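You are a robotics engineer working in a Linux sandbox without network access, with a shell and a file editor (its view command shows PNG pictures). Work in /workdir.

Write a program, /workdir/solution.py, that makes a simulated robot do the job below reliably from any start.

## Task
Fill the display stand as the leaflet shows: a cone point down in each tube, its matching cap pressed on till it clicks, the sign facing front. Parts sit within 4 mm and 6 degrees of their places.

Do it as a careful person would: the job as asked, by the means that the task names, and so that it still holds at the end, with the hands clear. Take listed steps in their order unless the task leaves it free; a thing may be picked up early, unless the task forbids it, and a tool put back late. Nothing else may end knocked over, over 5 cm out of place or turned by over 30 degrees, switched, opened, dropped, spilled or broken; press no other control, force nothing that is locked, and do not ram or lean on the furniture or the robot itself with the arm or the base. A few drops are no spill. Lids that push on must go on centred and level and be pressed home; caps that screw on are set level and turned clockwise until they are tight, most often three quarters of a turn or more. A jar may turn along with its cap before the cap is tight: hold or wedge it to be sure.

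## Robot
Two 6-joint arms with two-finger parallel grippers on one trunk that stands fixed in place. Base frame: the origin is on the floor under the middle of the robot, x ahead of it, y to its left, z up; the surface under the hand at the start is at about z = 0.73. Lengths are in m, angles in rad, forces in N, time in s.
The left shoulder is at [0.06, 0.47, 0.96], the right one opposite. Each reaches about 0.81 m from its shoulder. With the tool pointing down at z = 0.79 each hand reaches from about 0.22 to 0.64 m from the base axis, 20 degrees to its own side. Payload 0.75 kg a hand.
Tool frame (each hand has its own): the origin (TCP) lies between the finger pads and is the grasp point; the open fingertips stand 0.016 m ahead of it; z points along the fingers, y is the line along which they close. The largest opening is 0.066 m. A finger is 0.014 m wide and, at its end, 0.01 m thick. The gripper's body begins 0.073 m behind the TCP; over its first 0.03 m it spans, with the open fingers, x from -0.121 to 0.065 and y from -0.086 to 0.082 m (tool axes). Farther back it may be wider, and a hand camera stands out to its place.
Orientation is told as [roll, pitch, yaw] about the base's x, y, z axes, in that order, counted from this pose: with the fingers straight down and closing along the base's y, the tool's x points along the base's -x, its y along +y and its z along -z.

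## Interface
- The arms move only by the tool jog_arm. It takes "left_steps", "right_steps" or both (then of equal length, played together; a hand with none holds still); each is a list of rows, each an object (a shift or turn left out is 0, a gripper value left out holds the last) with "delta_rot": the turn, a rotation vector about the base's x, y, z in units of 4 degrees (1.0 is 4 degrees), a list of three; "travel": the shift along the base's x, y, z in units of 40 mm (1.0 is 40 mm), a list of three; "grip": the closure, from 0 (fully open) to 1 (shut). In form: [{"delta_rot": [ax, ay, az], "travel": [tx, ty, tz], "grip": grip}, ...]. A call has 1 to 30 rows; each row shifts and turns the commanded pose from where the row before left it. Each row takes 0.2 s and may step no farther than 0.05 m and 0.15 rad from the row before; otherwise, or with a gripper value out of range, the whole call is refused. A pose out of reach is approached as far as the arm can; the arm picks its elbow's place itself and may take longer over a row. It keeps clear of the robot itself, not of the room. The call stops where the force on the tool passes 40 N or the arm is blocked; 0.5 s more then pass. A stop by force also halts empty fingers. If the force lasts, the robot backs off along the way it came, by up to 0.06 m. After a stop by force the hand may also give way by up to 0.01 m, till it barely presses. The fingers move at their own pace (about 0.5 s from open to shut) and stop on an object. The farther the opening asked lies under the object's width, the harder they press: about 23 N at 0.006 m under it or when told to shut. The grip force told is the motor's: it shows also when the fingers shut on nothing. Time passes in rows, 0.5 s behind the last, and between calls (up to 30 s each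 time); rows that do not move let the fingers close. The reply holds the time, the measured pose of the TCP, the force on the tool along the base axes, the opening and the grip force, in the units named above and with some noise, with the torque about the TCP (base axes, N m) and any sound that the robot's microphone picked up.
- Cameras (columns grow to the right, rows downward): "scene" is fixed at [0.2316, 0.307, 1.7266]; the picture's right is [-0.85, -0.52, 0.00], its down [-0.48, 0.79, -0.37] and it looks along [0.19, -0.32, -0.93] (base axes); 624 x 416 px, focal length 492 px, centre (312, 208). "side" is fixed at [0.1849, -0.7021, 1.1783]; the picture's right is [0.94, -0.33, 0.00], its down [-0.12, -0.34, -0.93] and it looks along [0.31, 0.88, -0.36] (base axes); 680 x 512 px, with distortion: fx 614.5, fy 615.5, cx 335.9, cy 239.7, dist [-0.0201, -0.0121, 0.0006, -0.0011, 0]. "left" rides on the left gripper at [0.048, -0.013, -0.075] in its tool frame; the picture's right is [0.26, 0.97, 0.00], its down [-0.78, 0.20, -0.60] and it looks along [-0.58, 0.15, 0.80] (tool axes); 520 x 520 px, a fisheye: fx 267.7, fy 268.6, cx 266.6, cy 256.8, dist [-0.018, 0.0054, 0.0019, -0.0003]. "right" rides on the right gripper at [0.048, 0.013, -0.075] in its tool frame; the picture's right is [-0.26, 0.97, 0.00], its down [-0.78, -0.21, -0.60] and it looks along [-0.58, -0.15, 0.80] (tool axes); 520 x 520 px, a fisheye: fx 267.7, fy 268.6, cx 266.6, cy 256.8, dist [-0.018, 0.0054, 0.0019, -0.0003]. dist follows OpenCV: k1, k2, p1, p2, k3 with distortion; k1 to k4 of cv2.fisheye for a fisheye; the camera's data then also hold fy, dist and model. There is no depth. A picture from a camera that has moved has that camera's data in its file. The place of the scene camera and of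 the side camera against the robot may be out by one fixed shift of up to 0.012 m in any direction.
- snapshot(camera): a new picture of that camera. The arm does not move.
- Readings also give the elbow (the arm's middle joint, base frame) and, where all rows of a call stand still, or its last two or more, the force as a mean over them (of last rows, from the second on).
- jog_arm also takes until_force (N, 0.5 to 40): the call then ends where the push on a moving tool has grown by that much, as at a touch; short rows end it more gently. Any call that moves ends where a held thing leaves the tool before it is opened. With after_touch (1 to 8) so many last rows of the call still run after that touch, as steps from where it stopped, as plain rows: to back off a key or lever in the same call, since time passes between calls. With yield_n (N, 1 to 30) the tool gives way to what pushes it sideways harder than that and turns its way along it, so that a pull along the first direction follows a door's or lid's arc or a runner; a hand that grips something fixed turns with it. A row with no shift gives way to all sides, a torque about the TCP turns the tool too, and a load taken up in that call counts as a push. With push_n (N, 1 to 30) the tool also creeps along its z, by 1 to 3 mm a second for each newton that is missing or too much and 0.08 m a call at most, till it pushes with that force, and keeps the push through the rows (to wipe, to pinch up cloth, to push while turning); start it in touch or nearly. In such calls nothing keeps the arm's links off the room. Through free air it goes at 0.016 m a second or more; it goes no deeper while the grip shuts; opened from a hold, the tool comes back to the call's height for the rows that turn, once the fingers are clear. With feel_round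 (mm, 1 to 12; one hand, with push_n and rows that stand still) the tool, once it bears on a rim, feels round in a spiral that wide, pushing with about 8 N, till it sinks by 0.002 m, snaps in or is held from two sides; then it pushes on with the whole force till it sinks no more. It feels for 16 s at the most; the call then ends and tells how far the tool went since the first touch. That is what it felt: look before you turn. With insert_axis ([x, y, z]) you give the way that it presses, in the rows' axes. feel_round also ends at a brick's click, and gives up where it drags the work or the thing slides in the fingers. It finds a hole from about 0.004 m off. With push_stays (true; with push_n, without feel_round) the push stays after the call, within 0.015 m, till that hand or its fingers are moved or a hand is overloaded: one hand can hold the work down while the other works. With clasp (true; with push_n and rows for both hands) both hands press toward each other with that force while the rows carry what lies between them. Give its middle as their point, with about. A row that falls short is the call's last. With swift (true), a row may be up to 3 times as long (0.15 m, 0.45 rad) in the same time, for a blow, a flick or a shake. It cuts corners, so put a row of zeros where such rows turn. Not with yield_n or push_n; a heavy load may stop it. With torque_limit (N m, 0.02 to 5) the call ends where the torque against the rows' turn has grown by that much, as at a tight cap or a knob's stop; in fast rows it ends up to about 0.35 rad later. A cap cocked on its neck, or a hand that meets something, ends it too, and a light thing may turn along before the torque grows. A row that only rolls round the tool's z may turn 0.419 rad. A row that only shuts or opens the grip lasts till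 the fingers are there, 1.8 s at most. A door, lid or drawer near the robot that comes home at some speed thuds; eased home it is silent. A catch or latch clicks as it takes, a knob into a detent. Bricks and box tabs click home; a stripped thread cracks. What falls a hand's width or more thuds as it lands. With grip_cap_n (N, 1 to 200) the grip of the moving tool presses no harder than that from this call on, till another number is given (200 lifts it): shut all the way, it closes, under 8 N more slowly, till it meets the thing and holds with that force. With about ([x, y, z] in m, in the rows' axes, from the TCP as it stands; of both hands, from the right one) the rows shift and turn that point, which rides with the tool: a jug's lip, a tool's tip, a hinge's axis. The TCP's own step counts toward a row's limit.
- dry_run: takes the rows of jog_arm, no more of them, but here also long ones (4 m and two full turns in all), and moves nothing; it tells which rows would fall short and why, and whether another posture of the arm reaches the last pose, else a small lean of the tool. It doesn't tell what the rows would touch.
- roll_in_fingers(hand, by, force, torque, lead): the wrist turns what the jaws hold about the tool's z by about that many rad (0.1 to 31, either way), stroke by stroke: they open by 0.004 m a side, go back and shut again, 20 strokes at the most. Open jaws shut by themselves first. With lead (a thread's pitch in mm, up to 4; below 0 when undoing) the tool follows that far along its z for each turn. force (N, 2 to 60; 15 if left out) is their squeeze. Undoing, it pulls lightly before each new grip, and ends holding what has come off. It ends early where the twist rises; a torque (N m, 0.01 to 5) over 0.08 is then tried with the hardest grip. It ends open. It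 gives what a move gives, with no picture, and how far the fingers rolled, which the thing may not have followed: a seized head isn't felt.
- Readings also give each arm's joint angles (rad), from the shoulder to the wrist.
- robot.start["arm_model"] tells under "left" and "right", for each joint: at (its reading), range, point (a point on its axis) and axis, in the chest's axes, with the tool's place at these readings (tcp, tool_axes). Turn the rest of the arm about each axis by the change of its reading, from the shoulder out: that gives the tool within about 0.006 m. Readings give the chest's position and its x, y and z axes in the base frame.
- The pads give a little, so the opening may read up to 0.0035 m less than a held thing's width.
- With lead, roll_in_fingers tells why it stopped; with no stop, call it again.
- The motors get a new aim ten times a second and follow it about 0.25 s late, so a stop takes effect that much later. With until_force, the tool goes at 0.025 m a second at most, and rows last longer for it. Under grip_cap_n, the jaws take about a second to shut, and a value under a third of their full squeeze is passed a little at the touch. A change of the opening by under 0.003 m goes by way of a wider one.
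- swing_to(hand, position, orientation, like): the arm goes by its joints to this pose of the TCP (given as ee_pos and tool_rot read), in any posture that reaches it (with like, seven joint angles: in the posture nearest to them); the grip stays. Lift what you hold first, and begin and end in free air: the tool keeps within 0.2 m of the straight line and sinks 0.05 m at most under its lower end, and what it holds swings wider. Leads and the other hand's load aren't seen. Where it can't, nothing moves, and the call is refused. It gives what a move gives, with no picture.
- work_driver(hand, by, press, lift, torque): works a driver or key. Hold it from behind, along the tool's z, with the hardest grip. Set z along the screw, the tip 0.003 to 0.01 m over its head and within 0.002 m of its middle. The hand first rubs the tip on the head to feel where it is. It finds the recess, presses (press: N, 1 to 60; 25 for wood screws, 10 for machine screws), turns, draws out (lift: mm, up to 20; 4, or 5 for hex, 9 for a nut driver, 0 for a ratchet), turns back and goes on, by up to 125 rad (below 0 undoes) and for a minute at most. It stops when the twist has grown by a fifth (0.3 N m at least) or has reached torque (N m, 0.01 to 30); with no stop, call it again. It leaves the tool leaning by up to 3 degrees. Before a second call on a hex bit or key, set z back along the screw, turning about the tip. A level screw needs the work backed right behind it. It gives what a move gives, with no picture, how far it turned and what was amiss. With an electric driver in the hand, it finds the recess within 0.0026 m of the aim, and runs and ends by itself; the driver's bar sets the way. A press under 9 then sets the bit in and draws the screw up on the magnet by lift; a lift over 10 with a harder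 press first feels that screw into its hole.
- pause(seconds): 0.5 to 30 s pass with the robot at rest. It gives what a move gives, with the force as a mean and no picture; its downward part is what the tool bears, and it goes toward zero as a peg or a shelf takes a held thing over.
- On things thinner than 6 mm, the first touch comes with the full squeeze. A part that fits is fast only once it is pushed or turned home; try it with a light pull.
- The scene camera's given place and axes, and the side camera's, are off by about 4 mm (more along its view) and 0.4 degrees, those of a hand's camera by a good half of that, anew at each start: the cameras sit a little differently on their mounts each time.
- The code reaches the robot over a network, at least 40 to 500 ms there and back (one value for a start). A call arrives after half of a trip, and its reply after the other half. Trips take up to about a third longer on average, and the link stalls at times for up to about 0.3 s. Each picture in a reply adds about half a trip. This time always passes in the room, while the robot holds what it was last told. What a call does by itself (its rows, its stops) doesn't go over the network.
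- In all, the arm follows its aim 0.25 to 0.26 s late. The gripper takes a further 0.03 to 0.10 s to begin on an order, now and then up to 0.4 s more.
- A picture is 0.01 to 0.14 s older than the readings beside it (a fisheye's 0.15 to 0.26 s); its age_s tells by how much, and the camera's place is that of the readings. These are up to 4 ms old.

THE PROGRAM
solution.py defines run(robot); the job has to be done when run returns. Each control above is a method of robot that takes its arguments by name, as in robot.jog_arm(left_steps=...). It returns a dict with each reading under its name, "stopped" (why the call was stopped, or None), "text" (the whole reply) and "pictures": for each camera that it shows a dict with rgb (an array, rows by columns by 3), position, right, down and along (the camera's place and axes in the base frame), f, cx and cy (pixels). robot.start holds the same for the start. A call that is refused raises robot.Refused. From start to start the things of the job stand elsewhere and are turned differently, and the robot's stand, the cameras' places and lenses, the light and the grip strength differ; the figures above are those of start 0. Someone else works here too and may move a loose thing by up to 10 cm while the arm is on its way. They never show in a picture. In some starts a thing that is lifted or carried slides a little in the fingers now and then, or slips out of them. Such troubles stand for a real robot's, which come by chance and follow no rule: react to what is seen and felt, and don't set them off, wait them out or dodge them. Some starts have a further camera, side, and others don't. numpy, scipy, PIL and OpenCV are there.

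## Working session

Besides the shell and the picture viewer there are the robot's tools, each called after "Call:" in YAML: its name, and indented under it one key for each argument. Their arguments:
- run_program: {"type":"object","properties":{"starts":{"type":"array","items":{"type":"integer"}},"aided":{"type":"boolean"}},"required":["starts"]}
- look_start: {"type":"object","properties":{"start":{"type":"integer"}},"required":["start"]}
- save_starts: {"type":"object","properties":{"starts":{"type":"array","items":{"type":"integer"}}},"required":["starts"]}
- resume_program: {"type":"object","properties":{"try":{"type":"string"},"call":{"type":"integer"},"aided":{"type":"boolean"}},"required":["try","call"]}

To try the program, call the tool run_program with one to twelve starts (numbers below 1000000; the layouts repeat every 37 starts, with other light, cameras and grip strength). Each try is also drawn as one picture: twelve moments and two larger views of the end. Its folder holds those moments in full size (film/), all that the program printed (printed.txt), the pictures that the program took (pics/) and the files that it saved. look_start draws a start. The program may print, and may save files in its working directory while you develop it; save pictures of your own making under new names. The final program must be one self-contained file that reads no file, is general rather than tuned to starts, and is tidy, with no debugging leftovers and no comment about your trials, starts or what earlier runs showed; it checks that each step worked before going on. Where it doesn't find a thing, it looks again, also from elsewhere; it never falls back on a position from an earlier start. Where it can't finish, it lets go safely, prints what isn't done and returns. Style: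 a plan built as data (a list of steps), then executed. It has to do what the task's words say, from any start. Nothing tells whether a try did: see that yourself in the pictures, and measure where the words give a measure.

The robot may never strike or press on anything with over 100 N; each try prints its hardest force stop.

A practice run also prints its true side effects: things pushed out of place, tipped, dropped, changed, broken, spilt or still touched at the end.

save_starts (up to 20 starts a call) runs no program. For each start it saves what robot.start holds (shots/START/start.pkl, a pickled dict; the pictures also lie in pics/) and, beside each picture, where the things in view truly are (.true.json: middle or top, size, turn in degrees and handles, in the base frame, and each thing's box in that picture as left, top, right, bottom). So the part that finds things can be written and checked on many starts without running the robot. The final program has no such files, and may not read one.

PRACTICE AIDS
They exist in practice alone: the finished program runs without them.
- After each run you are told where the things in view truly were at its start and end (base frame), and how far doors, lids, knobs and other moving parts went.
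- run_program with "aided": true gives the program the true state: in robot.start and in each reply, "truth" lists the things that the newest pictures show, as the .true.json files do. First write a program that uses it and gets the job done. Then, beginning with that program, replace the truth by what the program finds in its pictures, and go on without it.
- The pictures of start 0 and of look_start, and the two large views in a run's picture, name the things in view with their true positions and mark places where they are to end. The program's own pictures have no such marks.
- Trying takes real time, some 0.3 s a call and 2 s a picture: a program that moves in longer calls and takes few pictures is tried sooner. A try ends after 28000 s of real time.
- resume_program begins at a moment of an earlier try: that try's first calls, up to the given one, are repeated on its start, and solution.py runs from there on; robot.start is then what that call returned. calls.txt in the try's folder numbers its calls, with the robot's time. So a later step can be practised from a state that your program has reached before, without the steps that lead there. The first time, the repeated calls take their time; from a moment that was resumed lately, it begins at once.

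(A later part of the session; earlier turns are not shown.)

```bash
cd /workdir && cat src/d_shapes.py && cat src/e_world.py
```

```text
from c_edges import *  # DEV

# ------------------------------------------------------------------ shapes
#
# Each shape stands on the origin of its own axes, z up; faint is the contrast at which its edges begin to count.

TABLE = 0.73


def lattice(low, high, z, step):
    """Points that cover a level rectangle."""
    xs, ys = (np.linspace(a, b, int((b - a) / step) + 2) for a, b in zip(low[:2], high[:2]))
    return np.array([(x, y, z) for x in xs for y in ys])


class Block:
    """Boxes with an outline, patches of colour to know them by, and the seats that hold parts."""

    def __init__(self, boxes, edges, patches, seats=(), symmetry=2, faint=0.04):
        self.boxes, self.faint = np.array(boxes, float), faint
        self.edges, self.patches, self.symmetry = edges, patches, symmetry
        self.seats = np.array(seats, float)
        self.height = self.boxes[:, 1, 2].max()
        self.skin = np.concatenate([edges[:, 0]] + [lattice(low, high, high[2], 0.012) for low, high in self.boxes])
        self.top_edges = edges[(np.abs(edges[:, 1, 2]) < 0.01) & (edges[:, 0, 2] > 0.01)]

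    def outline(self, eye):
        return self.edges[~self.hides(eye, self.edges[:, 0], slack=0.0004, lift=0.002)]

    def hides(self, eye, P, slack=-0.001, lift=0.0):
        sunk = np.any([np.all((P > low + 1e-4) & (P < high - 1e-4), -1) for low, high in self.boxes], 0)
        P = P + lift * sunk[..., None] * UP
        return np.any([behind_box(eye, P, low, high, slack) for low, high in self.boxes], 0)

    def width(self, G):
        """The width between jaws that have the pose G."""
        return float(np.ptp(self.boxes[0], axis=0)[np.argmax(np.abs(G[:3, 1]))])


class Rod:
    """A round part, straight or tapered. A clear one has ends that look bright, and its floor shows through its wall."""

    def __init__(self, height, r_foot, r_top, faint, clear=False):
        self.height, self.r_foot, self.r_top, self.faint, self.clear = height, r_foot, r_top, faint, clear
        self.skin = np.concatenate([ring(k * height * UP, r_foot + k * (r_top - r_foot), n=10)[:, 0]
                                    for k in np.linspace(0, 1, int(height / 0.008) + 2)])

    def outline(self, eye):
        top, toward = self.height * UP, np.arctan2(eye[1], eye[0])
        parts = [flanks(eye, 0 * UP, top, self.r_foot, self.r_top, step=0.005)]
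        for centre, radius, whole in ((top, self.r_top, eye[2] > self.height), (0 * UP, self.r_foot, eye[2] < 0)):
            if whole:
                parts.append(ring(centre, radius, n=24))
            elif np.hypot(eye[0], eye[1]) > 1.2 * radius:
                parts.append(ring(centre, radius, -1.0 * self.clear, n=10, start=toward - 1.3, sweep=2.6))
        if self.clear and 0 < eye[2] < 2.1 * np.hypot(eye[0], eye[1]):
            parts.append(ring(0.003 * UP, self.r_foot - 0.0011, -1.0, n=8, start=toward - 1.1, sweep=2.2))
        return np.concatenate(parts)

    def hides(self, eye, P):
        return behind_rod(eye, P, 0 * UP, self.height * UP, max(self.r_foot, self.r_top) + 0.001)

    def width(self, G):
        return 2 * float(np.interp(apply(G, PINCH)[2], (0, self.height), (self.r_foot, self.r_top)))


class Leaflet:
    """An A3 sheet that leans back on its easel, facing -y, with the origin under its plan of the stand."""

    lean, symmetry, height, faint = 0.5, 1, 0.266, 0.04

    def __init__(self):
        corners = self.on_sheet([(-0.064, 0.0105), (0.064, 0.0105), (0.064, 0.117), (-0.064, 0.117)])
        rim = self.on_sheet([(-0.334, 0.297), (-0.334, 0), (0.086, 0), (0.086, 0.297)])
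        middle = corners.mean(0)
        panel = [line(a, b, unit((a + b) / 2 - middle)) for a, b in zip(corners, np.roll(corners, 1, 0))]
        self.edges = np.concatenate(panel + [line(a, b, step=0.01) for a, b in zip(rim, rim[1:])])
        self.top_edges = np.concatenate([panel[0][::3], panel[1], panel[2][::3], panel[3]])
        self.dots = self.on_sheet([(u, v) for v in (0.052, 0.095) for u in (-0.039, 0, 0.039)])
        self.patches = [("dark", self.on_sheet([(u, v) for u in np.linspace(-0.056, 0.056, 7) for v in (0.032, 0.074)])),
                        ("paper", self.on_sheet([(u, v) for u in (-0.072, 0.074) for v in (0.032, 0.074)]))]
        self.skin = self.on_sheet(lattice((-0.334, 0), (0.086, 0.297), 0, 0.015)[:, :2])

    def on_sheet(self, uv):
        return np.asarray(uv) @ [[1, 0, 0], [0, np.sin(self.lean), np.cos(self.lean)]] + 0.005 * UP

    def outline(self, eye):
        return self.edges

    def hides(self, eye, P):
        R = rot([-self.lean, 0, 0])
        return behind_box(eye @ R, P @ R, (-0.334, -0.003, 0), (0.086, 0.003, 0.302), -0.002)


def stand_shape():
    """Three tiers, lowest at the front (-y): a slot for the sign, then two rows of holes."""
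    half = 0.075
    profile = [(-0.06, 0), (-0.06, 0.016), (-0.036, 0.016), (-0.036, 0.036),
               (0.012, 0.036), (0.012, 0.056), (0.06, 0.056), (0.06, 0)]
    holes = np.array([(x, y, z) for y, z in ((-0.012, 0.036), (0.036, 0.056)) for x in (-0.046, 0, 0.046)])
    edges = [line((-half, *profile[k]), (half, *profile[k])) for k in (1, 3, 5, 6)]
    edges += [line((x, *a), (x, *b)) for x in (-half, half) for a, b in zip(profile, profile[1:])]
    edges += [ring(hole - 0.0016 * UP, 0.0101, bright=1) for hole in holes]
    boxes = [((-half, y, 0), (half, 0.06, z)) for y, z in profile[1:6:2]]
    between = np.concatenate([holes + [x, 0, 0] for x in (-0.02, 0.02)] + [holes[:3] * [1.4, 0, 0] + [0, -0.048, 0.016]])
    return Block(boxes, np.concatenate(edges), [("green", between)], holes - 0.0278 * UP, symmetry=1)


def rack_shape(half, height, colour, seats, hole=0.0, faint=0.04):
    low, high = np.array([-half[0], -half[1], 0]), np.array([half[0], half[1], height])
    rims = [ring(np.array([x, y, height]), hole, n=12) for x, y, _ in seats if hole]
    return Block([(low, high)], np.concatenate([box_edges(low, high)] + rims),
                 [(colour, lattice(low + 0.007, high - 0.007, height, 0.04))], seats, faint=faint)


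def sign_shape():
    low, high = (-0.045, -0.0015, 0), (0.045, 0.0015, 0.042)
    corners = [line((x, low[1], z), (x, high[1], z), step=0.001) for x in (low[0], high[0]) for z in (low[2], high[2])]
    return Block([(low, high)], np.concatenate([box_edges(low, high, step=0.003)] + corners), [])


STAND = stand_shape()
TUBE_RACK = rack_shape((0.072, 0.048), 0.0305, "slate",
                       [(x, y, 0.006) for y in (-0.023, 0.023) for x in (-0.046, 0, 0.046)], hole=0.01, faint=0.025)
CONE_RACK = rack_shape((0.0417, 0.0712), 0.034, "brown",
                       [(x, y, 0.008) for y in (-0.045, 0, 0.045) for x in (-0.019, 0.019)])
SIGN_HOLDER = rack_shape((0.055, 0.025), 0.0148, "brown", [(0, 0, 0.006)])
SIGN = sign_shape()
LEAFLET = Leaflet()
TUBE = Rod(0.117, 0.0095, 0.0095, faint=0.015, clear=True)
CONE = Rod(0.109, 0.0033, 0.0067, faint=0.025)
CAP = Rod(0.015, 0.0118, 0.0118, faint=0.025)
for _n in "STAND TUBE_RACK CONE_RACK SIGN_HOLDER SIGN LEAFLET TUBE CONE CAP".split(): globals()[_n].tag = _n  # DEV
Block.__reduce__ = Rod.__reduce__ = Leaflet.__reduce__ = lambda self: self.tag  # DEV

# The hand, in the tool's axes. The fingers lie a little off the tool's axis, toward the camera.

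FINGER_X = 0.0038
FINGER_END = 0.016
PINCH = np.array([FINGER_X, 0.0, 0.008])
FULL_OPENING = 0.066
CAMERA_MOUNT = {"left": pose(rot([-0.544, -0.4185, 1.264]), [0.0477, -0.0127, -0.0755]),
                "right": pose(rot([-0.448, -0.5825, 1.759]), [0.0477, 0.0127, -0.0755])}
HAND_BALLS = np.array([(0, 0, -0.01, 0.025), (0, 0, -0.05, 0.045), (0, 0.04, -0.11, 0.06), (0, -0.04, -0.11, 0.06),
                       (0.05, 0, -0.09, 0.035), (-0.085, 0, -0.12, 0.05), (0, 0, -0.17, 0.045)])


def frustum(*sections):
    """The corners of rectangles (x0, x1, y0, y1, z)."""
    return np.array([(x, y, z) for x0, x1, y0, y1, z in sections for x in (x0, x1) for y in (y0, y1)])


def hand_hulls(opening):
    """Convex pieces of the hand, the fingers' first."""
    finger = [frustum((-0.0048, 0.0048, 0, 0.002, FINGER_END), (-0.0253, 0.017, 0.0056, 0.027, -0.04)),
              frustum((-0.028, 0.02, 0.005, 0.026, -0.04), (-0.028, 0.025, 0.006, 0.028, -0.05),
                      (-0.028, 0.024, 0.008, 0.032, -0.075))]
    hulls = [(piece + [FINGER_X, opening / 2, 0]) * [1, s, 1] for piece in finger for s in (1, -1)]
    boxes = [(-0.023, 0.026, -0.085, 0.085, -0.074, -0.107), (-0.042, 0.024, -0.02, 0.02, -0.08, -0.15),
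             (0.026, 0.065, -0.026, 0.026, -0.076, -0.1), (-0.035, 0.035, -0.035, 0.035, -0.145, -0.225)]
    back_camera = frustum((-0.121, -0.1, -0.024, 0.024, -0.088), (-0.121, -0.04, -0.024, 0.024, -0.1),
                          (-0.121, -0.04, -0.024, 0.024, -0.148))
    return hulls + [back_camera] + [frustum((*box[:4], box[4]), (*box[:4], box[5])) for box in boxes]


def finger_outline(eye, opening):
    """The edges of the fingertips that stand out against the table."""
    edges = []
    for s in (1, -1):
        def at(x, y, z):
            return FINGER_X + x, s * (opening / 2 + y), z
        out = np.array([0.0, s, 0.0])
        edges.append(line(at(0.0048, 0.0019, FINGER_END), at(0.0104, 0.0143, -0.012), out, 0.002))
        if s * eye[1] < opening / 2 - 0.003:
            edges.append(line(at(-0.0048, -0.0001, FINGER_END), at(-0.0253, 0.0056, -0.04), -out, 0.0025))
            edges.append(line(at(-0.004, -0.0001, FINGER_END), at(0.004, -0.0001, FINGER_END), -out, 0.0015))
    return np.concatenate(edges)
from d_shapes import *  # DEV

# ------------------------------------------------------ what is known of the room
#
# One Gaussian state holds the errors of both arms' readings and of every body's place.
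# Each outline that is fitted to a picture narrows it.


class Body:
    """A thing whose pose is told in its parent's axes (None: the room's). It has no place till it is put."""

    def __init__(self, world, name, shape, colour=None):
        self.world, self.name, self.shape, self.colour = world, name, shape, colour
        self.slot = world.allot(np.ones(6))
        self.parent = self.local = self.pivot = None
        self.last_seen, self.not_at = None, []
        world.things.append(self)

    def put(self, parent, local, doubt, pivot=(0, 0, 0)):
        """Give the body a place, in doubt by shifts along its own axes and turns about the pivot."""
        self.parent, self.local, self.pivot = parent, local, np.array(pivot, float)
        self.world.reset(self.slot, np.maximum(doubt, 1e-5))

    def lose(self):
        if self.known:
            self.last_seen = self.pose()
        self.parent = self.local = None

    def miss(self):
        """Give up a place that has proved wrong."""
        self.not_at.append(self.foot)
        self.lose()

    @property
    def known(self):
        return self.local is not None and (not isinstance(self.parent, Body) or self.parent.known)

    def local_pose(self, x=None):
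        if self.local is None:
            raise Trouble(f"the place of the {self.name} is not known")
        error = (self.world.x if x is None else x)[self.slot]
        R = rot(error[3:])
        return self.local @ pose(R, error[:3] + self.pivot - R @ self.pivot)

    def pose(self, x=None):
        return self.local_pose(x) if self.parent is None else self.parent.pose(x) @ self.local_pose(x)

    def slots(self):
        return self.slot if self.parent is None else np.r_[self.slot, self.parent.slots()]

    @property
    def foot(self):
        return self.pose()[:3, 3]

    @property
    def top(self):
        return apply(self.pose(), self.shape.height * UP)


class Hand:
    """Where a tool and its camera truly are, given the joints' readings."""

    def __init__(self, world, side):
        self.world, self.side = world, side
        self.offsets = world.allot([0.012, 0.015, 0.015, 0.05, 0.05, 0.05])
        self.sag = world.allot([0.002] * 4)
        self.base = world.allot([0.002, 0.002, 0.003, 0.008, 0.008, 0.001])
        self.mount = world.allot([0.002] * 3 + [0.003] * 3)
        self.stray_doubt = np.array([0.0006] * 3 + [0.002] * 3)
        self.stray = world.allot(self.stray_doubt)
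        self.q, self.torques, self.opening, self.seen_at = np.zeros(6), np.zeros(6), FULL_OPENING, np.eye(4)

    def read(self, q):
        self.q, self.torques = q, weight_torques(self.side, q)

    def pose(self, x=None, q=None):
        x = self.world.x if x is None else x
        q, torques = (self.q, self.torques) if q is None else (q, weight_torques(self.side, q))
        q = q + x[self.offsets]
        q[1:5] += x[self.sag] * torques[1:5]
        T = shifted(forward(self.side, q), -SHOULDER[self.side])
        T = shifted(pose(rot(x[self.base][3:]), x[self.base][:3]) @ T, SHOULDER[self.side])
        return nudged(T, x[self.stray])

    def slots(self):
        return np.r_[self.offsets, self.sag, self.base, self.stray]

    def balls(self):
        """The centres and radii of balls that roughly cover the arm."""
        places = chain(self.side, self.q)[1]
        links = np.concatenate([np.linspace(places[1], places[2], 9), np.linspace(places[2], places[4], 9)])
        return np.r_[links, apply(self.pose(), HAND_BALLS[:, :3])], np.r_[[0.045] * 18, HAND_BALLS[:, 3]]

    def lens(self, x=None):
        return nudged(CAMERA_MOUNT[self.side], (self.world.x if x is None else x)[self.mount])

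    def joints_for(self, T, near=None):
        """The readings at which the tool truly has this pose; None where it is out of reach."""
        q = inverse(self.side, T, near)
        for _ in range(3):
            if q is not None:
                q = inverse(self.side, T @ inv(self.pose(q=q)) @ forward(self.side, q), near)
        return q

    def wander(self):
        """What the model leaves unexplained holds only near the pose at which it was seen."""
        T = forward(self.side, self.q)
        way = gap(self.seen_at, T)
        kept = 0.97 * np.exp(-np.linalg.norm(way[:3]) / 0.15 - np.linalg.norm(way[3:]) / 0.8)
        self.world.fade(self.stray, kept, self.stray_doubt)
        self.seen_at = T


class View:
    """A picture from a camera that is fixed in the room, whose place is in doubt by the state's slot."""

    is_fixed = True

    def __init__(self, world, picture, slot):
        self.world, self.picture, self.slot = world, picture, slot
        self.mask = np.zeros((picture.height, picture.width), np.uint8)
        self.mask_arms(world.hands.values())

    def camera(self, x=None):
        return nudged(self.picture.T, (self.world.x if x is None else x)[self.slot])

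    def slots(self):
        return self.slot

    def mask_arms(self, hands):
        back = inv(self.camera())
        for hand in hands:
            centres, radii = hand.balls()
            centres = apply(back, centres)
            for centre, radius, px in zip(centres, radii, self.picture.pixels(centres)):
                if centre[2] > 0.02:
                    size = self.picture.focal[0] * radius / np.linalg.norm(centre)
                    cv2.circle(self.mask, (int(px[0]), int(px[1])), int(size) + 2, 1, -1)

    def clear(self, P):
        """Which points of the room are in the picture and not behind the robot."""
        px = self.picture.project(self.camera(), P)
        return in_frame(self.picture, px) & (read_at(self.mask, px) == 0)

    @cached_property
    def tones(self):
        """The logarithms of the picture's colours, counted from the grey of the table."""
        tones = np.log(cv2.GaussianBlur(self.picture.rgb.astype(np.float32), (0, 0), 0.6) + 4)
        table = lattice((0.22, -0.4), (0.7, 0.5), TABLE, 0.01)
        table = table[self.clear(table)]
        if len(table) < 50:
            return tones - np.median(tones)
        found = read_at(tones, self.picture.project(self.camera(), table))
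        light = found.mean(1)
        return tones - np.median(found[light >= np.percentile(light, 40)], 0)

    def tones_at(self, P):
        return read_at(self.tones, self.picture.project(self.camera(), P))


class HandView(View):
    """A picture from a hand's camera."""

    is_fixed = False

    def __init__(self, hand, picture):
        self.world, self.hand, self.picture = hand.world, hand, picture
        self.mask = np.zeros((picture.height, picture.width), np.uint8)
        for hull in hand_hulls(hand.opening)[:4]:
            between = np.linspace(0, 1, 5)[:, None, None, None]
            cloud = (hull[:, None] * between + hull[None] * (1 - between)).reshape(-1, 3)
            cv2.fillConvexPoly(self.mask, cv2.convexHull(picture.project(hand.lens(), cloud).astype(np.int32)), 1)
        self.mask[465:] = 1
        self.mask = cv2.dilate(self.mask, np.ones((5, 5)))
        self.mask_arms(other for other in self.world.hands.values() if other is not hand)

    def camera(self, x=None):
        return self.hand.pose(x) @ self.hand.lens(x)

    def slots(self):
        return np.r_[self.hand.slots(), self.hand.mount]


@dataclass
class Sighting:
    """A fitted outline in the camera's axes, its points in the body's own, and the state that would follow from it."""
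    x: np.ndarray
    P: np.ndarray
    hits: np.ndarray
    outline: np.ndarray
    points: np.ndarray
    surprise: float

    @property
    def share(self):
        return float(self.hits.mean()) if len(self.hits) else 0.0

    @property
    def score(self):
        return len(self.hits) * (self.share - 0.6)

    def stressing(self, chosen):
        """The share of the outline that was found, with some chosen samples counting for half."""
        return (self.share + self.hits[chosen].mean()) / 2 if chosen.sum() > 3 and len(self.hits) else self.share

    @property
    def foot(self):
        return self.points[:len(self.hits), 2] < 0.002

    @property
    def foot_share(self):
        return self.stressing(self.foot)

    @property
    def contour_share(self):
        points, along = self.outline[:, 0], self.outline[:, 1]
        sides = unit(np.cross(points, along)) @ points.T
        return self.stressing(np.all(sides > -2e-4, 1) | np.all(sides < 2e-4, 1))


class World:
    def __init__(self):
        self.x, self.P = np.zeros(0), np.zeros((0, 0))
        self.things, self.table = [], None
        self.hands = {side: Hand(self, side) for side in SIDE}

    @property
    def bodies(self):
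        return [body for body in self.things if body.known]

    def note_table(self):
        """The table is sure to reach as far as the things that stand on it."""
        P = np.concatenate([apply(body.pose(), body.shape.skin) for body in self.bodies if body.shape is not LEAFLET])
        self.table = np.array([P.min(0)[:2], P.max(0)[:2]])

    def allot(self, doubt):
        slot = len(self.x) + np.arange(len(doubt))
        self.x, self.P = np.pad(self.x, (0, len(doubt))), np.pad(self.P, (0, len(doubt)))
        self.reset(slot, doubt)
        return slot

    def fade(self, slot, kept, doubt):
        self.x[slot] *= kept
        self.P[slot] *= kept
        self.P[:, slot] *= kept
        self.P[slot, slot] += (1 - kept ** 2) * np.square(doubt)

    def reset(self, slot, doubt):
        self.fade(slot, 0.0, doubt)

    def loosen(self, slot, doubt):
        self.P[slot, slot] += np.square(doubt)

    def accept(self, sighting):
        self.x, self.P = sighting.x, sighting.P

    def hidden(self, eye, P, subject):
        """Which points of a body lie behind another. Cones show through the tubes, and tubes round the cones."""
        out = np.zeros(P.shape[:-1], bool)
        for body in self.bodies:
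            if body is not subject and {body.shape, subject.shape} != {TUBE, CONE}:
                back = inv(body.pose())
                out |= body.shape.hides(apply(back, eye), apply(back, P))
        return out

    def linearise(self, relation, slots):
        """The covariance of a pose that depends on the state, and the state's best answer to a change in it."""
        slots, T = np.unique(slots), relation(self.x)
        H = np.zeros((6, len(self.x)))
        for k in slots:
            x = self.x.copy()
            x[k] += 1e-6
            moved_T = relation(x)
            turn = moved_T[:3, :3] @ T[:3, :3].T
            H[:, k] = np.r_[moved_T[:3, 3] - T[:3, 3], turn[2, 1], turn[0, 2], turn[1, 0]] / 1e-6
        cov = H @ self.P @ H.T + 1e-11 * np.eye(6)
        return cov, np.linalg.solve(cov, H @ self.P).T

    def pin(self, view, body, doubt):
        """Tie a body's place on the table to where a view shows it, so that it shares the camera's error."""
        camera = view.camera()
        cov, gain = self.linearise(lambda x: camera @ inv(view.camera(x)) @ body.pose(x), np.r_[view.slots(), body.slot])
        info = np.diag(np.array([1 / doubt[0], 1 / doubt[0], 0, 0, 0, 1 / doubt[1]]) ** 2)
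        self.P -= gain @ (cov - np.linalg.inv(np.linalg.inv(cov) + info)) @ gain.T

    def fit(self, picture, relation, slots, outline_at, faint, sample_noise=1.0):
        """Fit an outline, whose pose in the camera's axes is relation(state)."""
        cov, gain = self.linearise(relation, slots)

        def select(y):
            outline = outline_at(self.x + gain @ y)
            return lambda z: moved(relation(self.x + gain @ z), outline)

        fits = [fit_outline(picture, select, y, cov, (5, 2.5), faint, sample_noise)
                for y in first_guesses(picture, select, cov, faint)]
        best = max(fits, key=lambda f: f.hits.sum() - 0.5 * f.x @ np.linalg.solve(cov, f.x))
        x, P = self.x + gain @ best.x, self.P - gain @ (cov - best.cov) @ gain.T
        surprise = float(np.sqrt(best.x @ np.linalg.solve(cov, best.x)))
        return Sighting(x, P, best.hits, best.outline, apply(inv(relation(x)), best.outline[:, 0]), surprise)

    def sight(self, view, body):
        """Fit a body's outline to a view."""

        def outline_at(x):
            T, camera = body.pose(x), view.camera(x)
            outline = body.shape.outline(apply(inv(T), camera[:3, 3]))
            P = apply(view.camera() @ inv(camera) @ T, outline[:, 0])
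            return outline[view.clear(P) & ~self.hidden(camera[:3, 3], apply(T, outline[:, 0]), body)]

        return self.fit(view.picture, lambda x: inv(view.camera(x)) @ body.pose(x),
                        np.r_[view.slots(), body.slots()], outline_at, body.shape.faint)

    def sight_fingers(self, view):
        hand = view.hand
        outline = finger_outline(hand.lens()[:3, 3], hand.opening)
        return self.fit(view.picture, lambda x: inv(hand.lens(x)), hand.mount, lambda x: outline, 0.1, 0.7)


def first_guesses(picture, select, cov, faint, count=3):
    """Where the doubt spans many pixels, search it on a grid and return the likeliest starts for a fit."""
    place = select(np.zeros(6))
    outline = place(np.zeros(6))
    if len(outline) < 4:
        return [np.zeros(6)]
    thin = slice(None, None, 1 + len(outline) // 120)
    px = picture.pixels(outline[thin, 0])
    normal = unit(picture.pixels(outline[thin, 0] + 1e-4 * outline[thin, 1]) - px)[:, ::-1] * [1, -1]
    root = np.linalg.cholesky(cov)
    J = np.stack([(picture.pixels(place(1e-3 * c)[thin, 0]) - px) / 1e-3 for c in root.T], -1)
    _, spans, ways = np.linalg.svd(np.einsum("ni,nik->nk", normal, J) / np.sqrt(len(px)), full_matrices=False)
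    wide = int(min(np.sum(spans > 1.2), 3))
    if wide == 0:
        return [np.zeros(6)]
    step = max(1.5, (np.prod(7 * spans[:wide]) / 20000) ** (1 / wide))
    axes = [np.arange(-int(3.5 * s / step), int(3.5 * s / step) + 1) * step / s for s in spans[:wide]]
    grid = np.stack(np.meshgrid(*axes, indexing="ij"), -1)
    soft = cv2.GaussianBlur(np.log(picture.rgb.astype(np.float32) + 25), (0, 0), 0.6 * step + 0.4)
    at = px + np.einsum("nik,...k->...ni", J @ ways[:wide].T, grid)
    across = step * normal
    contrast = np.square(read_at(soft, at + across) - read_at(soft, at - across)).mean(-1) / (4 * faint) ** 2
    score = 0.4 * (contrast / (1 + contrast)).sum(-1) - 0.5 * np.square(grid).sum(-1)
    peaks = np.argwhere(score == ndimage.maximum_filter(score, 3))
    peaks = peaks[np.argsort(-score[tuple(peaks.T)])[:count]]
    return [root @ ways[:wide].T @ grid[tuple(k)] for k in peaks]
```

```bash
cd /workdir && cat src/h_plan.py && cat t74.py
```

```text
from g_arm import *  # DEV

# ---------------------------------------------------------------- planning

PLATFORM_EDGE, PLATFORM_TOP = 0.18, 0.857
SAFE_LOW = np.array([-2.0, -1.7, -1.05, -2.7, 0.2, -2.98])
SAFE_HIGH = np.array([2.0, 1.17, 1.48, 2.7, 2.16, 2.98])
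SPARE = np.array([0.0, 0.06, 0.16, 0.1, 0.08, 0.12])
ALL_WAYS = unit([way for way in itertools.product((-1, 0, 1), repeat=3) if any(way)])
SPINS = np.radians(np.arange(-180, 180, 12))
TILTS = np.radians(np.arange(-60, 85, 5))
MEETING_POINT = np.array([0.38, 0.0, 1.02])


@dataclass(frozen=True)
class Grip:
    """How a kind of part is held: the pinch's depth under its top, the jaws' force and their openings."""
    depth: float
    force: float
    to_take: float
    to_let_go: float


GRIPS = {TUBE: Grip(0.014, 20, 0.033, 0.033), CONE: Grip(0.010, 6, 0.028, 0.028),
         CAP: Grip(0.002, 200, 0.038, 0.038), SIGN: Grip(0.006, 200, 0.02, 0.012)}


def grasp(shape, spin, tilt, aside=0.0, lower=0.0):
    """A tool pose, in a part's axes, that pinches it."""
    R = tool_axes(spin, tilt)
    return pose(R, np.array([aside, 0, shape.height - GRIPS[shape].depth - lower]) - R @ PINCH)


def tilt_cost(tilt):
    """The camera sees a held part's foot best when the fingers tilt a little away from it."""
    return 1.5 * (tilt - 0.25) ** 2 + (1.0 if tilt < -0.01 else 0.0)


@lru_cache
def grasps(shape, spare=False):
    """(cost, grasp) pairs for a kind of part, the best first; spare ones only serve to hand it over."""
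    if shape is SIGN:
        ways = [(tilt_cost(tilt) / 3, grasp(SIGN, spin, tilt, aside))
                for tilt in TILTS[6:-2] for spin in (0, np.pi) for aside in (-0.038, 0, 0.038)]
    else:
        ways = [(tilt_cost(tilt) + (shape is CAP) * 3 * tilt ** 2, grasp(shape, 0, tilt)) for tilt in TILTS]
    if spare and shape is SIGN:
        ways += [(1.0, grasp(SIGN, spin, np.pi, aside, lower=0.03)) for spin in (0, np.pi) for aside in (-0.038, 0.038)]
    if spare and shape in (TUBE, CONE):
        ways += [(1.0, grasp(shape, 0, tilt, lower=0.05)) for tilt in np.radians(np.arange(50, 140, 10))]
    return sorted(ways, key=first)


def spun(T, spin):
    return T @ flat_pose(0, 0, spin, 0)


def spins(shape, T):
    """The turns about its own axis that leave a part at T the same, with the jaws closing level."""
    return (0.0,) if shape is SIGN else SPINS if T[2, 2] > 0.9 else (0.0, np.pi)


def backed(T, distance):
    return T @ pose(None, -distance * UP)


class Hull:
    """A convex piece, grown by a padding."""

    def __init__(self, corners, padding=0.0):
        hull = ConvexHull(corners)
        self.corners, self.padding = corners[hull.vertices], padding
        self.normals = np.r_[np.unique(hull.equations[:, :3].round(2), axis=0), ALL_WAYS]
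        self.reach = (self.corners @ self.normals.T).max(0) + padding
        self.wire = np.concatenate([np.linspace(corners[a], corners[b], 6) for a, b, _ in hull.simplices])

    def distance(self, P):
        near = P[np.all((P > self.corners.min(0) - 0.04) & (P < self.corners.max(0) + 0.04), 1)]
        return (near @ self.normals.T - self.reach).max(1).min(initial=0.04)


@lru_cache
def hand_solid(opening):
    """The hand's hulls; those away from the fingertips are less well known."""
    return [Hull(corners, padding) for corners, padding in zip(hand_hulls(opening), [0, 0, 0.002, 0.002] + [0.004] * 5)]


def loaded(shape, local):
    """The hulls of a hand with a part in it."""
    return hand_solid(round(shape.width(inv(local)), 3)) + [Hull(apply(local, shape.skin))]


def wire(T, hulls):
    return apply(T, np.concatenate([hull.wire for hull in hulls]))


def lowest(T, hulls):
    return min(apply(T, hull.corners)[:, 2].min() - hull.padding for hull in hulls)


class Room:
    """The things that an arm has to keep clear of."""

    def __init__(self, world, but=(), more=np.zeros((0, 3))):
        bodies = [b for b in world.bodies if not isinstance(b.parent, Hand)]
        self.hands, self.table = list(world.hands.values()), world.table
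        self.points = np.concatenate([more] + [apply(b.pose(), b.shape.skin) for b in bodies if b not in but])
        self.ceiling = max([TABLE + 0.125] + [b.top[2] for b in bodies if b.shape is not LEAFLET]) + 0.014

    def raised(self, T, hulls):
        """A tool pose lifted till the hulls can pass over everything, and drawn away from the robot's platform."""
        return shifted(T, np.maximum([PLATFORM_EDGE + 0.03 - T[0, 3], 0, self.ceiling - lowest(T, hulls)], 0))

    def free_spots(self):
        """(cost, pose) pairs for places on the table that are clear of everything, those between the arms first."""
        spots = lattice(np.maximum(self.table[0] + 0.02, (0.24, -0.4)), self.table[1] - 0.02, TABLE, 0.035)
        spots = spots[cKDTree(self.points[:, :2]).query(spots[:, :2])[0] > 0.05]
        return sorted(((5 * np.hypot(x - 0.3, 2 * y), pose(None, (x, y, z))) for x, y, z in spots), key=first)

    def clearance(self, side, q, T, hulls):
        _, places, read = chain(side, q)
        P = apply(inv(T), self.points)
        P = P[np.linalg.norm(P - [0, 0, -0.07], axis=1) < 0.24]
        edges, forearm = wire(read, hulls), np.linspace(places[2], places[4], 8)
        return min(min(hull.distance(P) for hull in hulls), lowest(T, hulls) - TABLE + 0.004,
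                   np.maximum(edges[:, 0] - PLATFORM_EDGE, edges[:, 2] - PLATFORM_TOP).min(),
                   np.linalg.norm(self.points[::7, None] - forearm, axis=-1).min(initial=1.0) - 0.045)

    def squeeze_cost(self, hand, T, hulls, least):
        room = self.clearance(hand.side, rough_joints(hand, T), T, hulls)
        return np.inf if room < least else 3 * max(1 - (room - least) / 0.008, 0) ** 2

    def cheapest(self, hand, poses, hulls, load, limit, margin=1.0):
        """The cost and index of the best of some tool poses, from which the hand must also be able to rise with a load."""
        costs = [posture_cost(hand, T, margin) for T in poses]
        best = limit, None
        for k in np.argsort(costs):
            if costs[k] >= best[0]:
                break
            cost = max(costs[k], posture_cost(hand, self.raised(poses[k], load), margin))
            if cost < best[0]:
                cost += self.squeeze_cost(hand, poses[k], hulls, least=0.003 * margin)
            if cost < best[0]:
                best = cost, k
        return best if best[1] is not None else (np.inf, None)


def rough_joints(hand, T):
    if np.linalg.norm(T[:3, 3] - HAND_LENGTH * T[:3, 2] - SHOULDER[hand.side]) > 0.6:
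        return None
    q = inverse(hand.side, T)
    return None if q is None else q - hand.world.x[hand.offsets]


def posture_cost(hand, T, margin=1.0):
    """Low where the wrist is untwisted and well bent and the elbow is not stretched; plans keep a margin to spare."""
    q = rough_joints(hand, T)
    if q is None or np.any(q < SAFE_LOW + margin * SPARE) or np.any(q > SAFE_HIGH - margin * SPARE):
        return np.inf
    return 0.2 * q[3] ** 2 + 0.1 * q[5] ** 2 + 6 * max(0.65 - q[4], 0) ** 2 + 5 * max(-0.55 - q[2], 0) ** 2


def plan_taking(room, hand, shape, T, G, limit=np.inf):
    """The cost of taking a part that has the pose T by a grasp, and that grasp in its best spin about the part."""
    options = [flat_pose(0, 0, spin, 0) @ G for spin in spins(shape, T)]
    cost, k = room.cheapest(hand, [T @ G for G in options], hand_solid(GRIPS[shape].to_take), loaded(shape, inv(G)), limit)
    return cost, None if k is None else options[k]


def taking_cost(room, shape, T):
    best = np.inf
    for (cost, G), hand in itertools.product(grasps(shape), room.hands):
        best = min(best, cost + plan_taking(room, hand, shape, T, G, best - cost)[0]) if cost < best else best
    return best


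def plan_placing(room, hand, shape, G, targets, limit=np.inf, margin=1.0):
    """The cost of the best (cost, pose) target for a part held by a grasp, with its index and the part's spin in it."""
    best = np.inf, None, None
    for index, (extra, target) in enumerate(targets):
        options = spins(shape, target)
        cost, k = room.cheapest(hand, [spun(target, spin) @ G for spin in options], hand_solid(GRIPS[shape].to_let_go),
                                loaded(shape, inv(G)), min(limit, best[0]) - extra, margin)
        if k is not None:
            best = cost + extra, index, options[k]
    return best


def plan_ends(room, shape, targets, limit=np.inf):
    """Each (cost, hand, grasp, target's index) by which a part can be held at a target, the best first."""
    ends = [(cost, hand, G, plan_placing(room, hand, shape, G, targets, limit - cost))
            for (cost, G), hand in itertools.product(grasps(shape), room.hands)]
    return sorted(((cost + more, hand, G, index) for cost, hand, G, (more, index, _) in ends if index is not None), key=first)


def plan_move(room, shape, T, targets, limit=np.inf):
    """The cost of the best way for one hand to bring a part from the pose T to a target, and that way: [(hand, grasp)]."""
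    best = np.inf, None
    for (cost, G), hand in itertools.product(grasps(shape), room.hands):
        if cost >= limit:
            break
        taking, G = plan_taking(room, hand, shape, T, G, limit - cost)
        if G is not None:
            cost += taking + plan_placing(room, hand, shape, G, targets, limit - cost - taking)[0]
            if cost < limit:
                limit, best = cost, (cost, [(hand, G)])
    return best


def plan_carry(room, part, targets, limit=np.inf):
    """Like plan_move, for a part where it is, which may be in a hand."""
    if not isinstance(part.parent, Hand):
        return plan_move(room, part.shape, part.pose(), targets, limit)
    G = inv(part.local_pose())
    return plan_placing(room, part.parent, part.shape, G, targets, limit, margin=0.0)[0], [(part.parent, G)]


def plan_staging(room, part, targets, limit=np.inf):
    """Like plan_carry, with a stop on the table for a new grasp: (None, the part's pose there)."""
    best = np.inf, None
    for _, spot in room.free_spots()[:12]:
        cost, there = plan_carry(room, part, [(2.0, spot)], limit)
        more, onward = plan_move(room, part.shape, spot, targets, limit - cost) if cost < limit else (np.inf, None)
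        if cost + more < limit:
            limit, best = cost + more - 0.5, (cost + more, there + [(None, spot)] + onward)
    return best


def approach(hand, T):
    """The poses by which a hand comes to T in a hand-over; the first gives its camera a view from aside."""
    return [T @ pose(None, [0, SIDE[hand.side] * aside, -back]) for aside, back in ((0.05, 0.07), (0, 0.035), (0, 0))]


def hands_apart(shape, A, taker, B, margin):
    """Whether two hands keep clear of each other while one comes to a part by the grasp B and the other leaves A."""
    if np.linalg.norm(apply(A, PINCH) - apply(B, PINCH)) < 0.03 or A[:3, 2] @ B[:3, 2] > 0.65 - 0.05 * margin:
        return False
    hulls = hand_solid(GRIPS[shape].to_take)
    for giving, taking in [(A, T) for T in approach(taker, B)[::-1]] + [(backed(A, back), B) for back in (0.035, 0.07)]:
        edges = wire(inv(giving) @ taking, hulls)
        if any(hull.distance(edges) < 0.005 + 0.004 * margin for hull in hulls):
            return False
    return True


def plan_meeting(shape, giver, A, taker, B, margin=1.0):
    """The cost of a hand-over in the air between the arms, the part's pose in it and the taker's grasp."""
    best = np.inf, None, None
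    for spin in (0.0,) if shape is SIGN else np.arange(4) * np.pi / 2:
        G = flat_pose(0, 0, spin, 0) @ B
        if not hands_apart(shape, A, taker, G, margin):
            continue
        across = unit(A[:3, 2] - G[:3, 2]) * SIDE[giver.side]
        aside = unit(np.cross(across, [0.3, 0.5, 0.8]))
        axes, middle = np.array([aside, across, np.cross(aside, across)]), (apply(A, PINCH) + apply(G, PINCH)) / 2
        for turn in SPINS:
            R = rot([0, turn, 0]) @ axes
            T = pose(R, MEETING_POINT - R @ middle)
            cost = posture_cost(giver, T @ A, margin)
            if cost < best[0]:
                cost += posture_cost(taker, T @ G, margin) + 0.5 * (2 + T[2, :3] @ (A[:3, 2] + G[:3, 2]))
            if cost < best[0] and (posture_cost(giver, backed(T @ A, 0.07), margin)
                                   + posture_cost(taker, approach(taker, T @ G)[0], margin) < np.inf):
                best = cost, T, G
    return best


def plan_relay(room, part, targets, limit=np.inf):
    """Like plan_carry, by up to three hand-overs."""
    shape = part.shape
    options = [(cost, hand, G) for cost, G in grasps(shape, True) for hand in room.hands]
    ends = [end[:3] for end in plan_ends(room, shape, targets, limit)]
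    if isinstance(part.parent, Hand):
        routes = [(0.0, [(part.parent, inv(part.local_pose()))])]
    else:
        taken = [(cost, hand, *plan_taking(room, hand, shape, part.pose(), G)) for cost, hand, G in options]
        routes = [(cost + more, [(hand, G)]) for cost, hand, more, G in taken if G is not None]

    def handed_on(routes, takers):
        longer, routes = [], sorted(routes, key=first)
        for cost, hand, G in takers:
            for so_far, route in routes:
                more, _, B = plan_meeting(shape, *route[-1], hand, G) if route[-1][0] is not hand else (np.inf, None, None)
                if B is not None:
                    longer.append((so_far + cost + more + 1, route + [(hand, B)]))
                    break
        return longer

    best = np.inf, None
    for handed in range(3):
        if not routes or not ends or (handed and best[0] < min(routes, key=first)[0] + ends[0][0] + 4):
            break
        routes = handed_on(routes, options) if handed else routes
        best = min([best] + handed_on(routes, ends), key=first)
    return best


def plan_view(room, hand, point, far, turn=0.0, tilt=0.0, subject=None):
    """A tool pose above everything, about this far from a point, from which the camera has it in view; or None."""
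    toward, hulls = point - SHOULDER[hand.side], hand_solid(FULL_OPENING)
    best = np.inf, None
    for more, off in itertools.product(np.radians(np.arange(0, 70, 7)), (0, -0.35, 0.35, -0.7, 0.7)):
        R = tool_axes(np.arctan2(toward[1], toward[0]) + turn + off, tilt + more)
        T = room.raised(pose(R, point - R @ [0, 0, far]), hulls)
        cost = more + 2 * abs(off) + posture_cost(hand, T)
        if cost < best[0] and subject:
            cost += 6 * hand.world.hidden((T @ hand.lens())[:3, 3], apply(subject.pose(), subject.shape.skin), subject).mean()
        if cost < best[0]:
            cost += room.squeeze_cost(hand, T, hulls, least=0.015)
        if cost < best[0]:
            best = cost, T
    return best[1]


def plan_route(room, arm, goal, hulls):
    """A joint path to a true tool pose that keeps the hulls over everything, or as high as they are at its ends."""
    hand = arm.hand
    floor = min(room.ceiling, lowest(hand.pose(), hulls), lowest(goal, hulls)) - 0.004
    for arch in (0.0, 0.04, 0.08, 0.14, 0.22, 0.32, 0.45):
        path = arm.arched_path(goal, arch)
        poses = [hand.pose(q=q) for q in path]
        if all(lowest(T, hulls) > floor and room.clearance(hand.side, q, T, hulls) > 0.004 for q, T in zip(path, poses)):
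            return path
    raise Trouble("there is no clear way")
from exp import *
import tracer,builtins,pickle,collections
builtins.trace=lambda *a,**k:None
def job(run):
    L=tracer.read(run); out=[]; step=''; truth=None; looks=[]
    for i,e in enumerate(L):
        if e['kind']=='note' and e['text'].startswith('=='): step=e['text']
        if e['kind']=='room' and e['n']==0: room=e
        if e['kind']=='look':
            if 'tell the cones' in step and len(looks)<3: looks.append(('rack',e))
            if 'cone in tube' in step:
                if truth is None: truth=[b.colour for b in pickle.loads(e['world']).things]
                nxt=next((x for x in L[i+1:] if x['kind'] in('look','note')),None)
                if nxt and nxt['kind']=='note' and nxt['text'].startswith('=='): looks.append(('in',e))
    if truth is None and run.endswith('152') and looks:
        W=pickle.loads(looks[0][1]['world']); truth=[None if b.name!='cone' else 'white' if b.foot[0]<.47 else 'pink' if b.foot[0]<.52 else 'brown' for b in W.things]
    if truth is None: return []
    for kind,e in looks:
        W,V=tracer.view(e)
        for b in W.bodies:
            if b.name==('cone rack' if kind=='rack' else 'stand'): W.accept(W.sight(V,b))
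        h=W.hands[e['side']].pose()[:3,3]
        cs=[b for b in W.bodies if b.name=='cone']
        if kind=='in': cs=[min([c for c in cs if c.parent.name=='tube'],key=lambda c:np.linalg.norm(c.top-h))]
        for c in cs:
            s=W.sight(V,c)
            if s.contour_share>.55 and s.surprise<5 and len(s.hits)>=20: W.accept(s)
            out.append((kind,truth[W.things.index(c)],cone_colour(V,c),run[5:8]+run[-3:],e['n'],round(s.contour_share,2)))
    return out
if __name__=='__main__':
    from multiprocessing import Pool
    R=sum(Pool(2).map(job,sorted(glob.glob('runs/019*')+glob.glob('runs/02[012]*'))),[])
    print(collections.Counter(r[:3] for r in R)); print([r for r in R if r[1]!=r[2] or (r[0]=='in' and r[5]<.66)])
```

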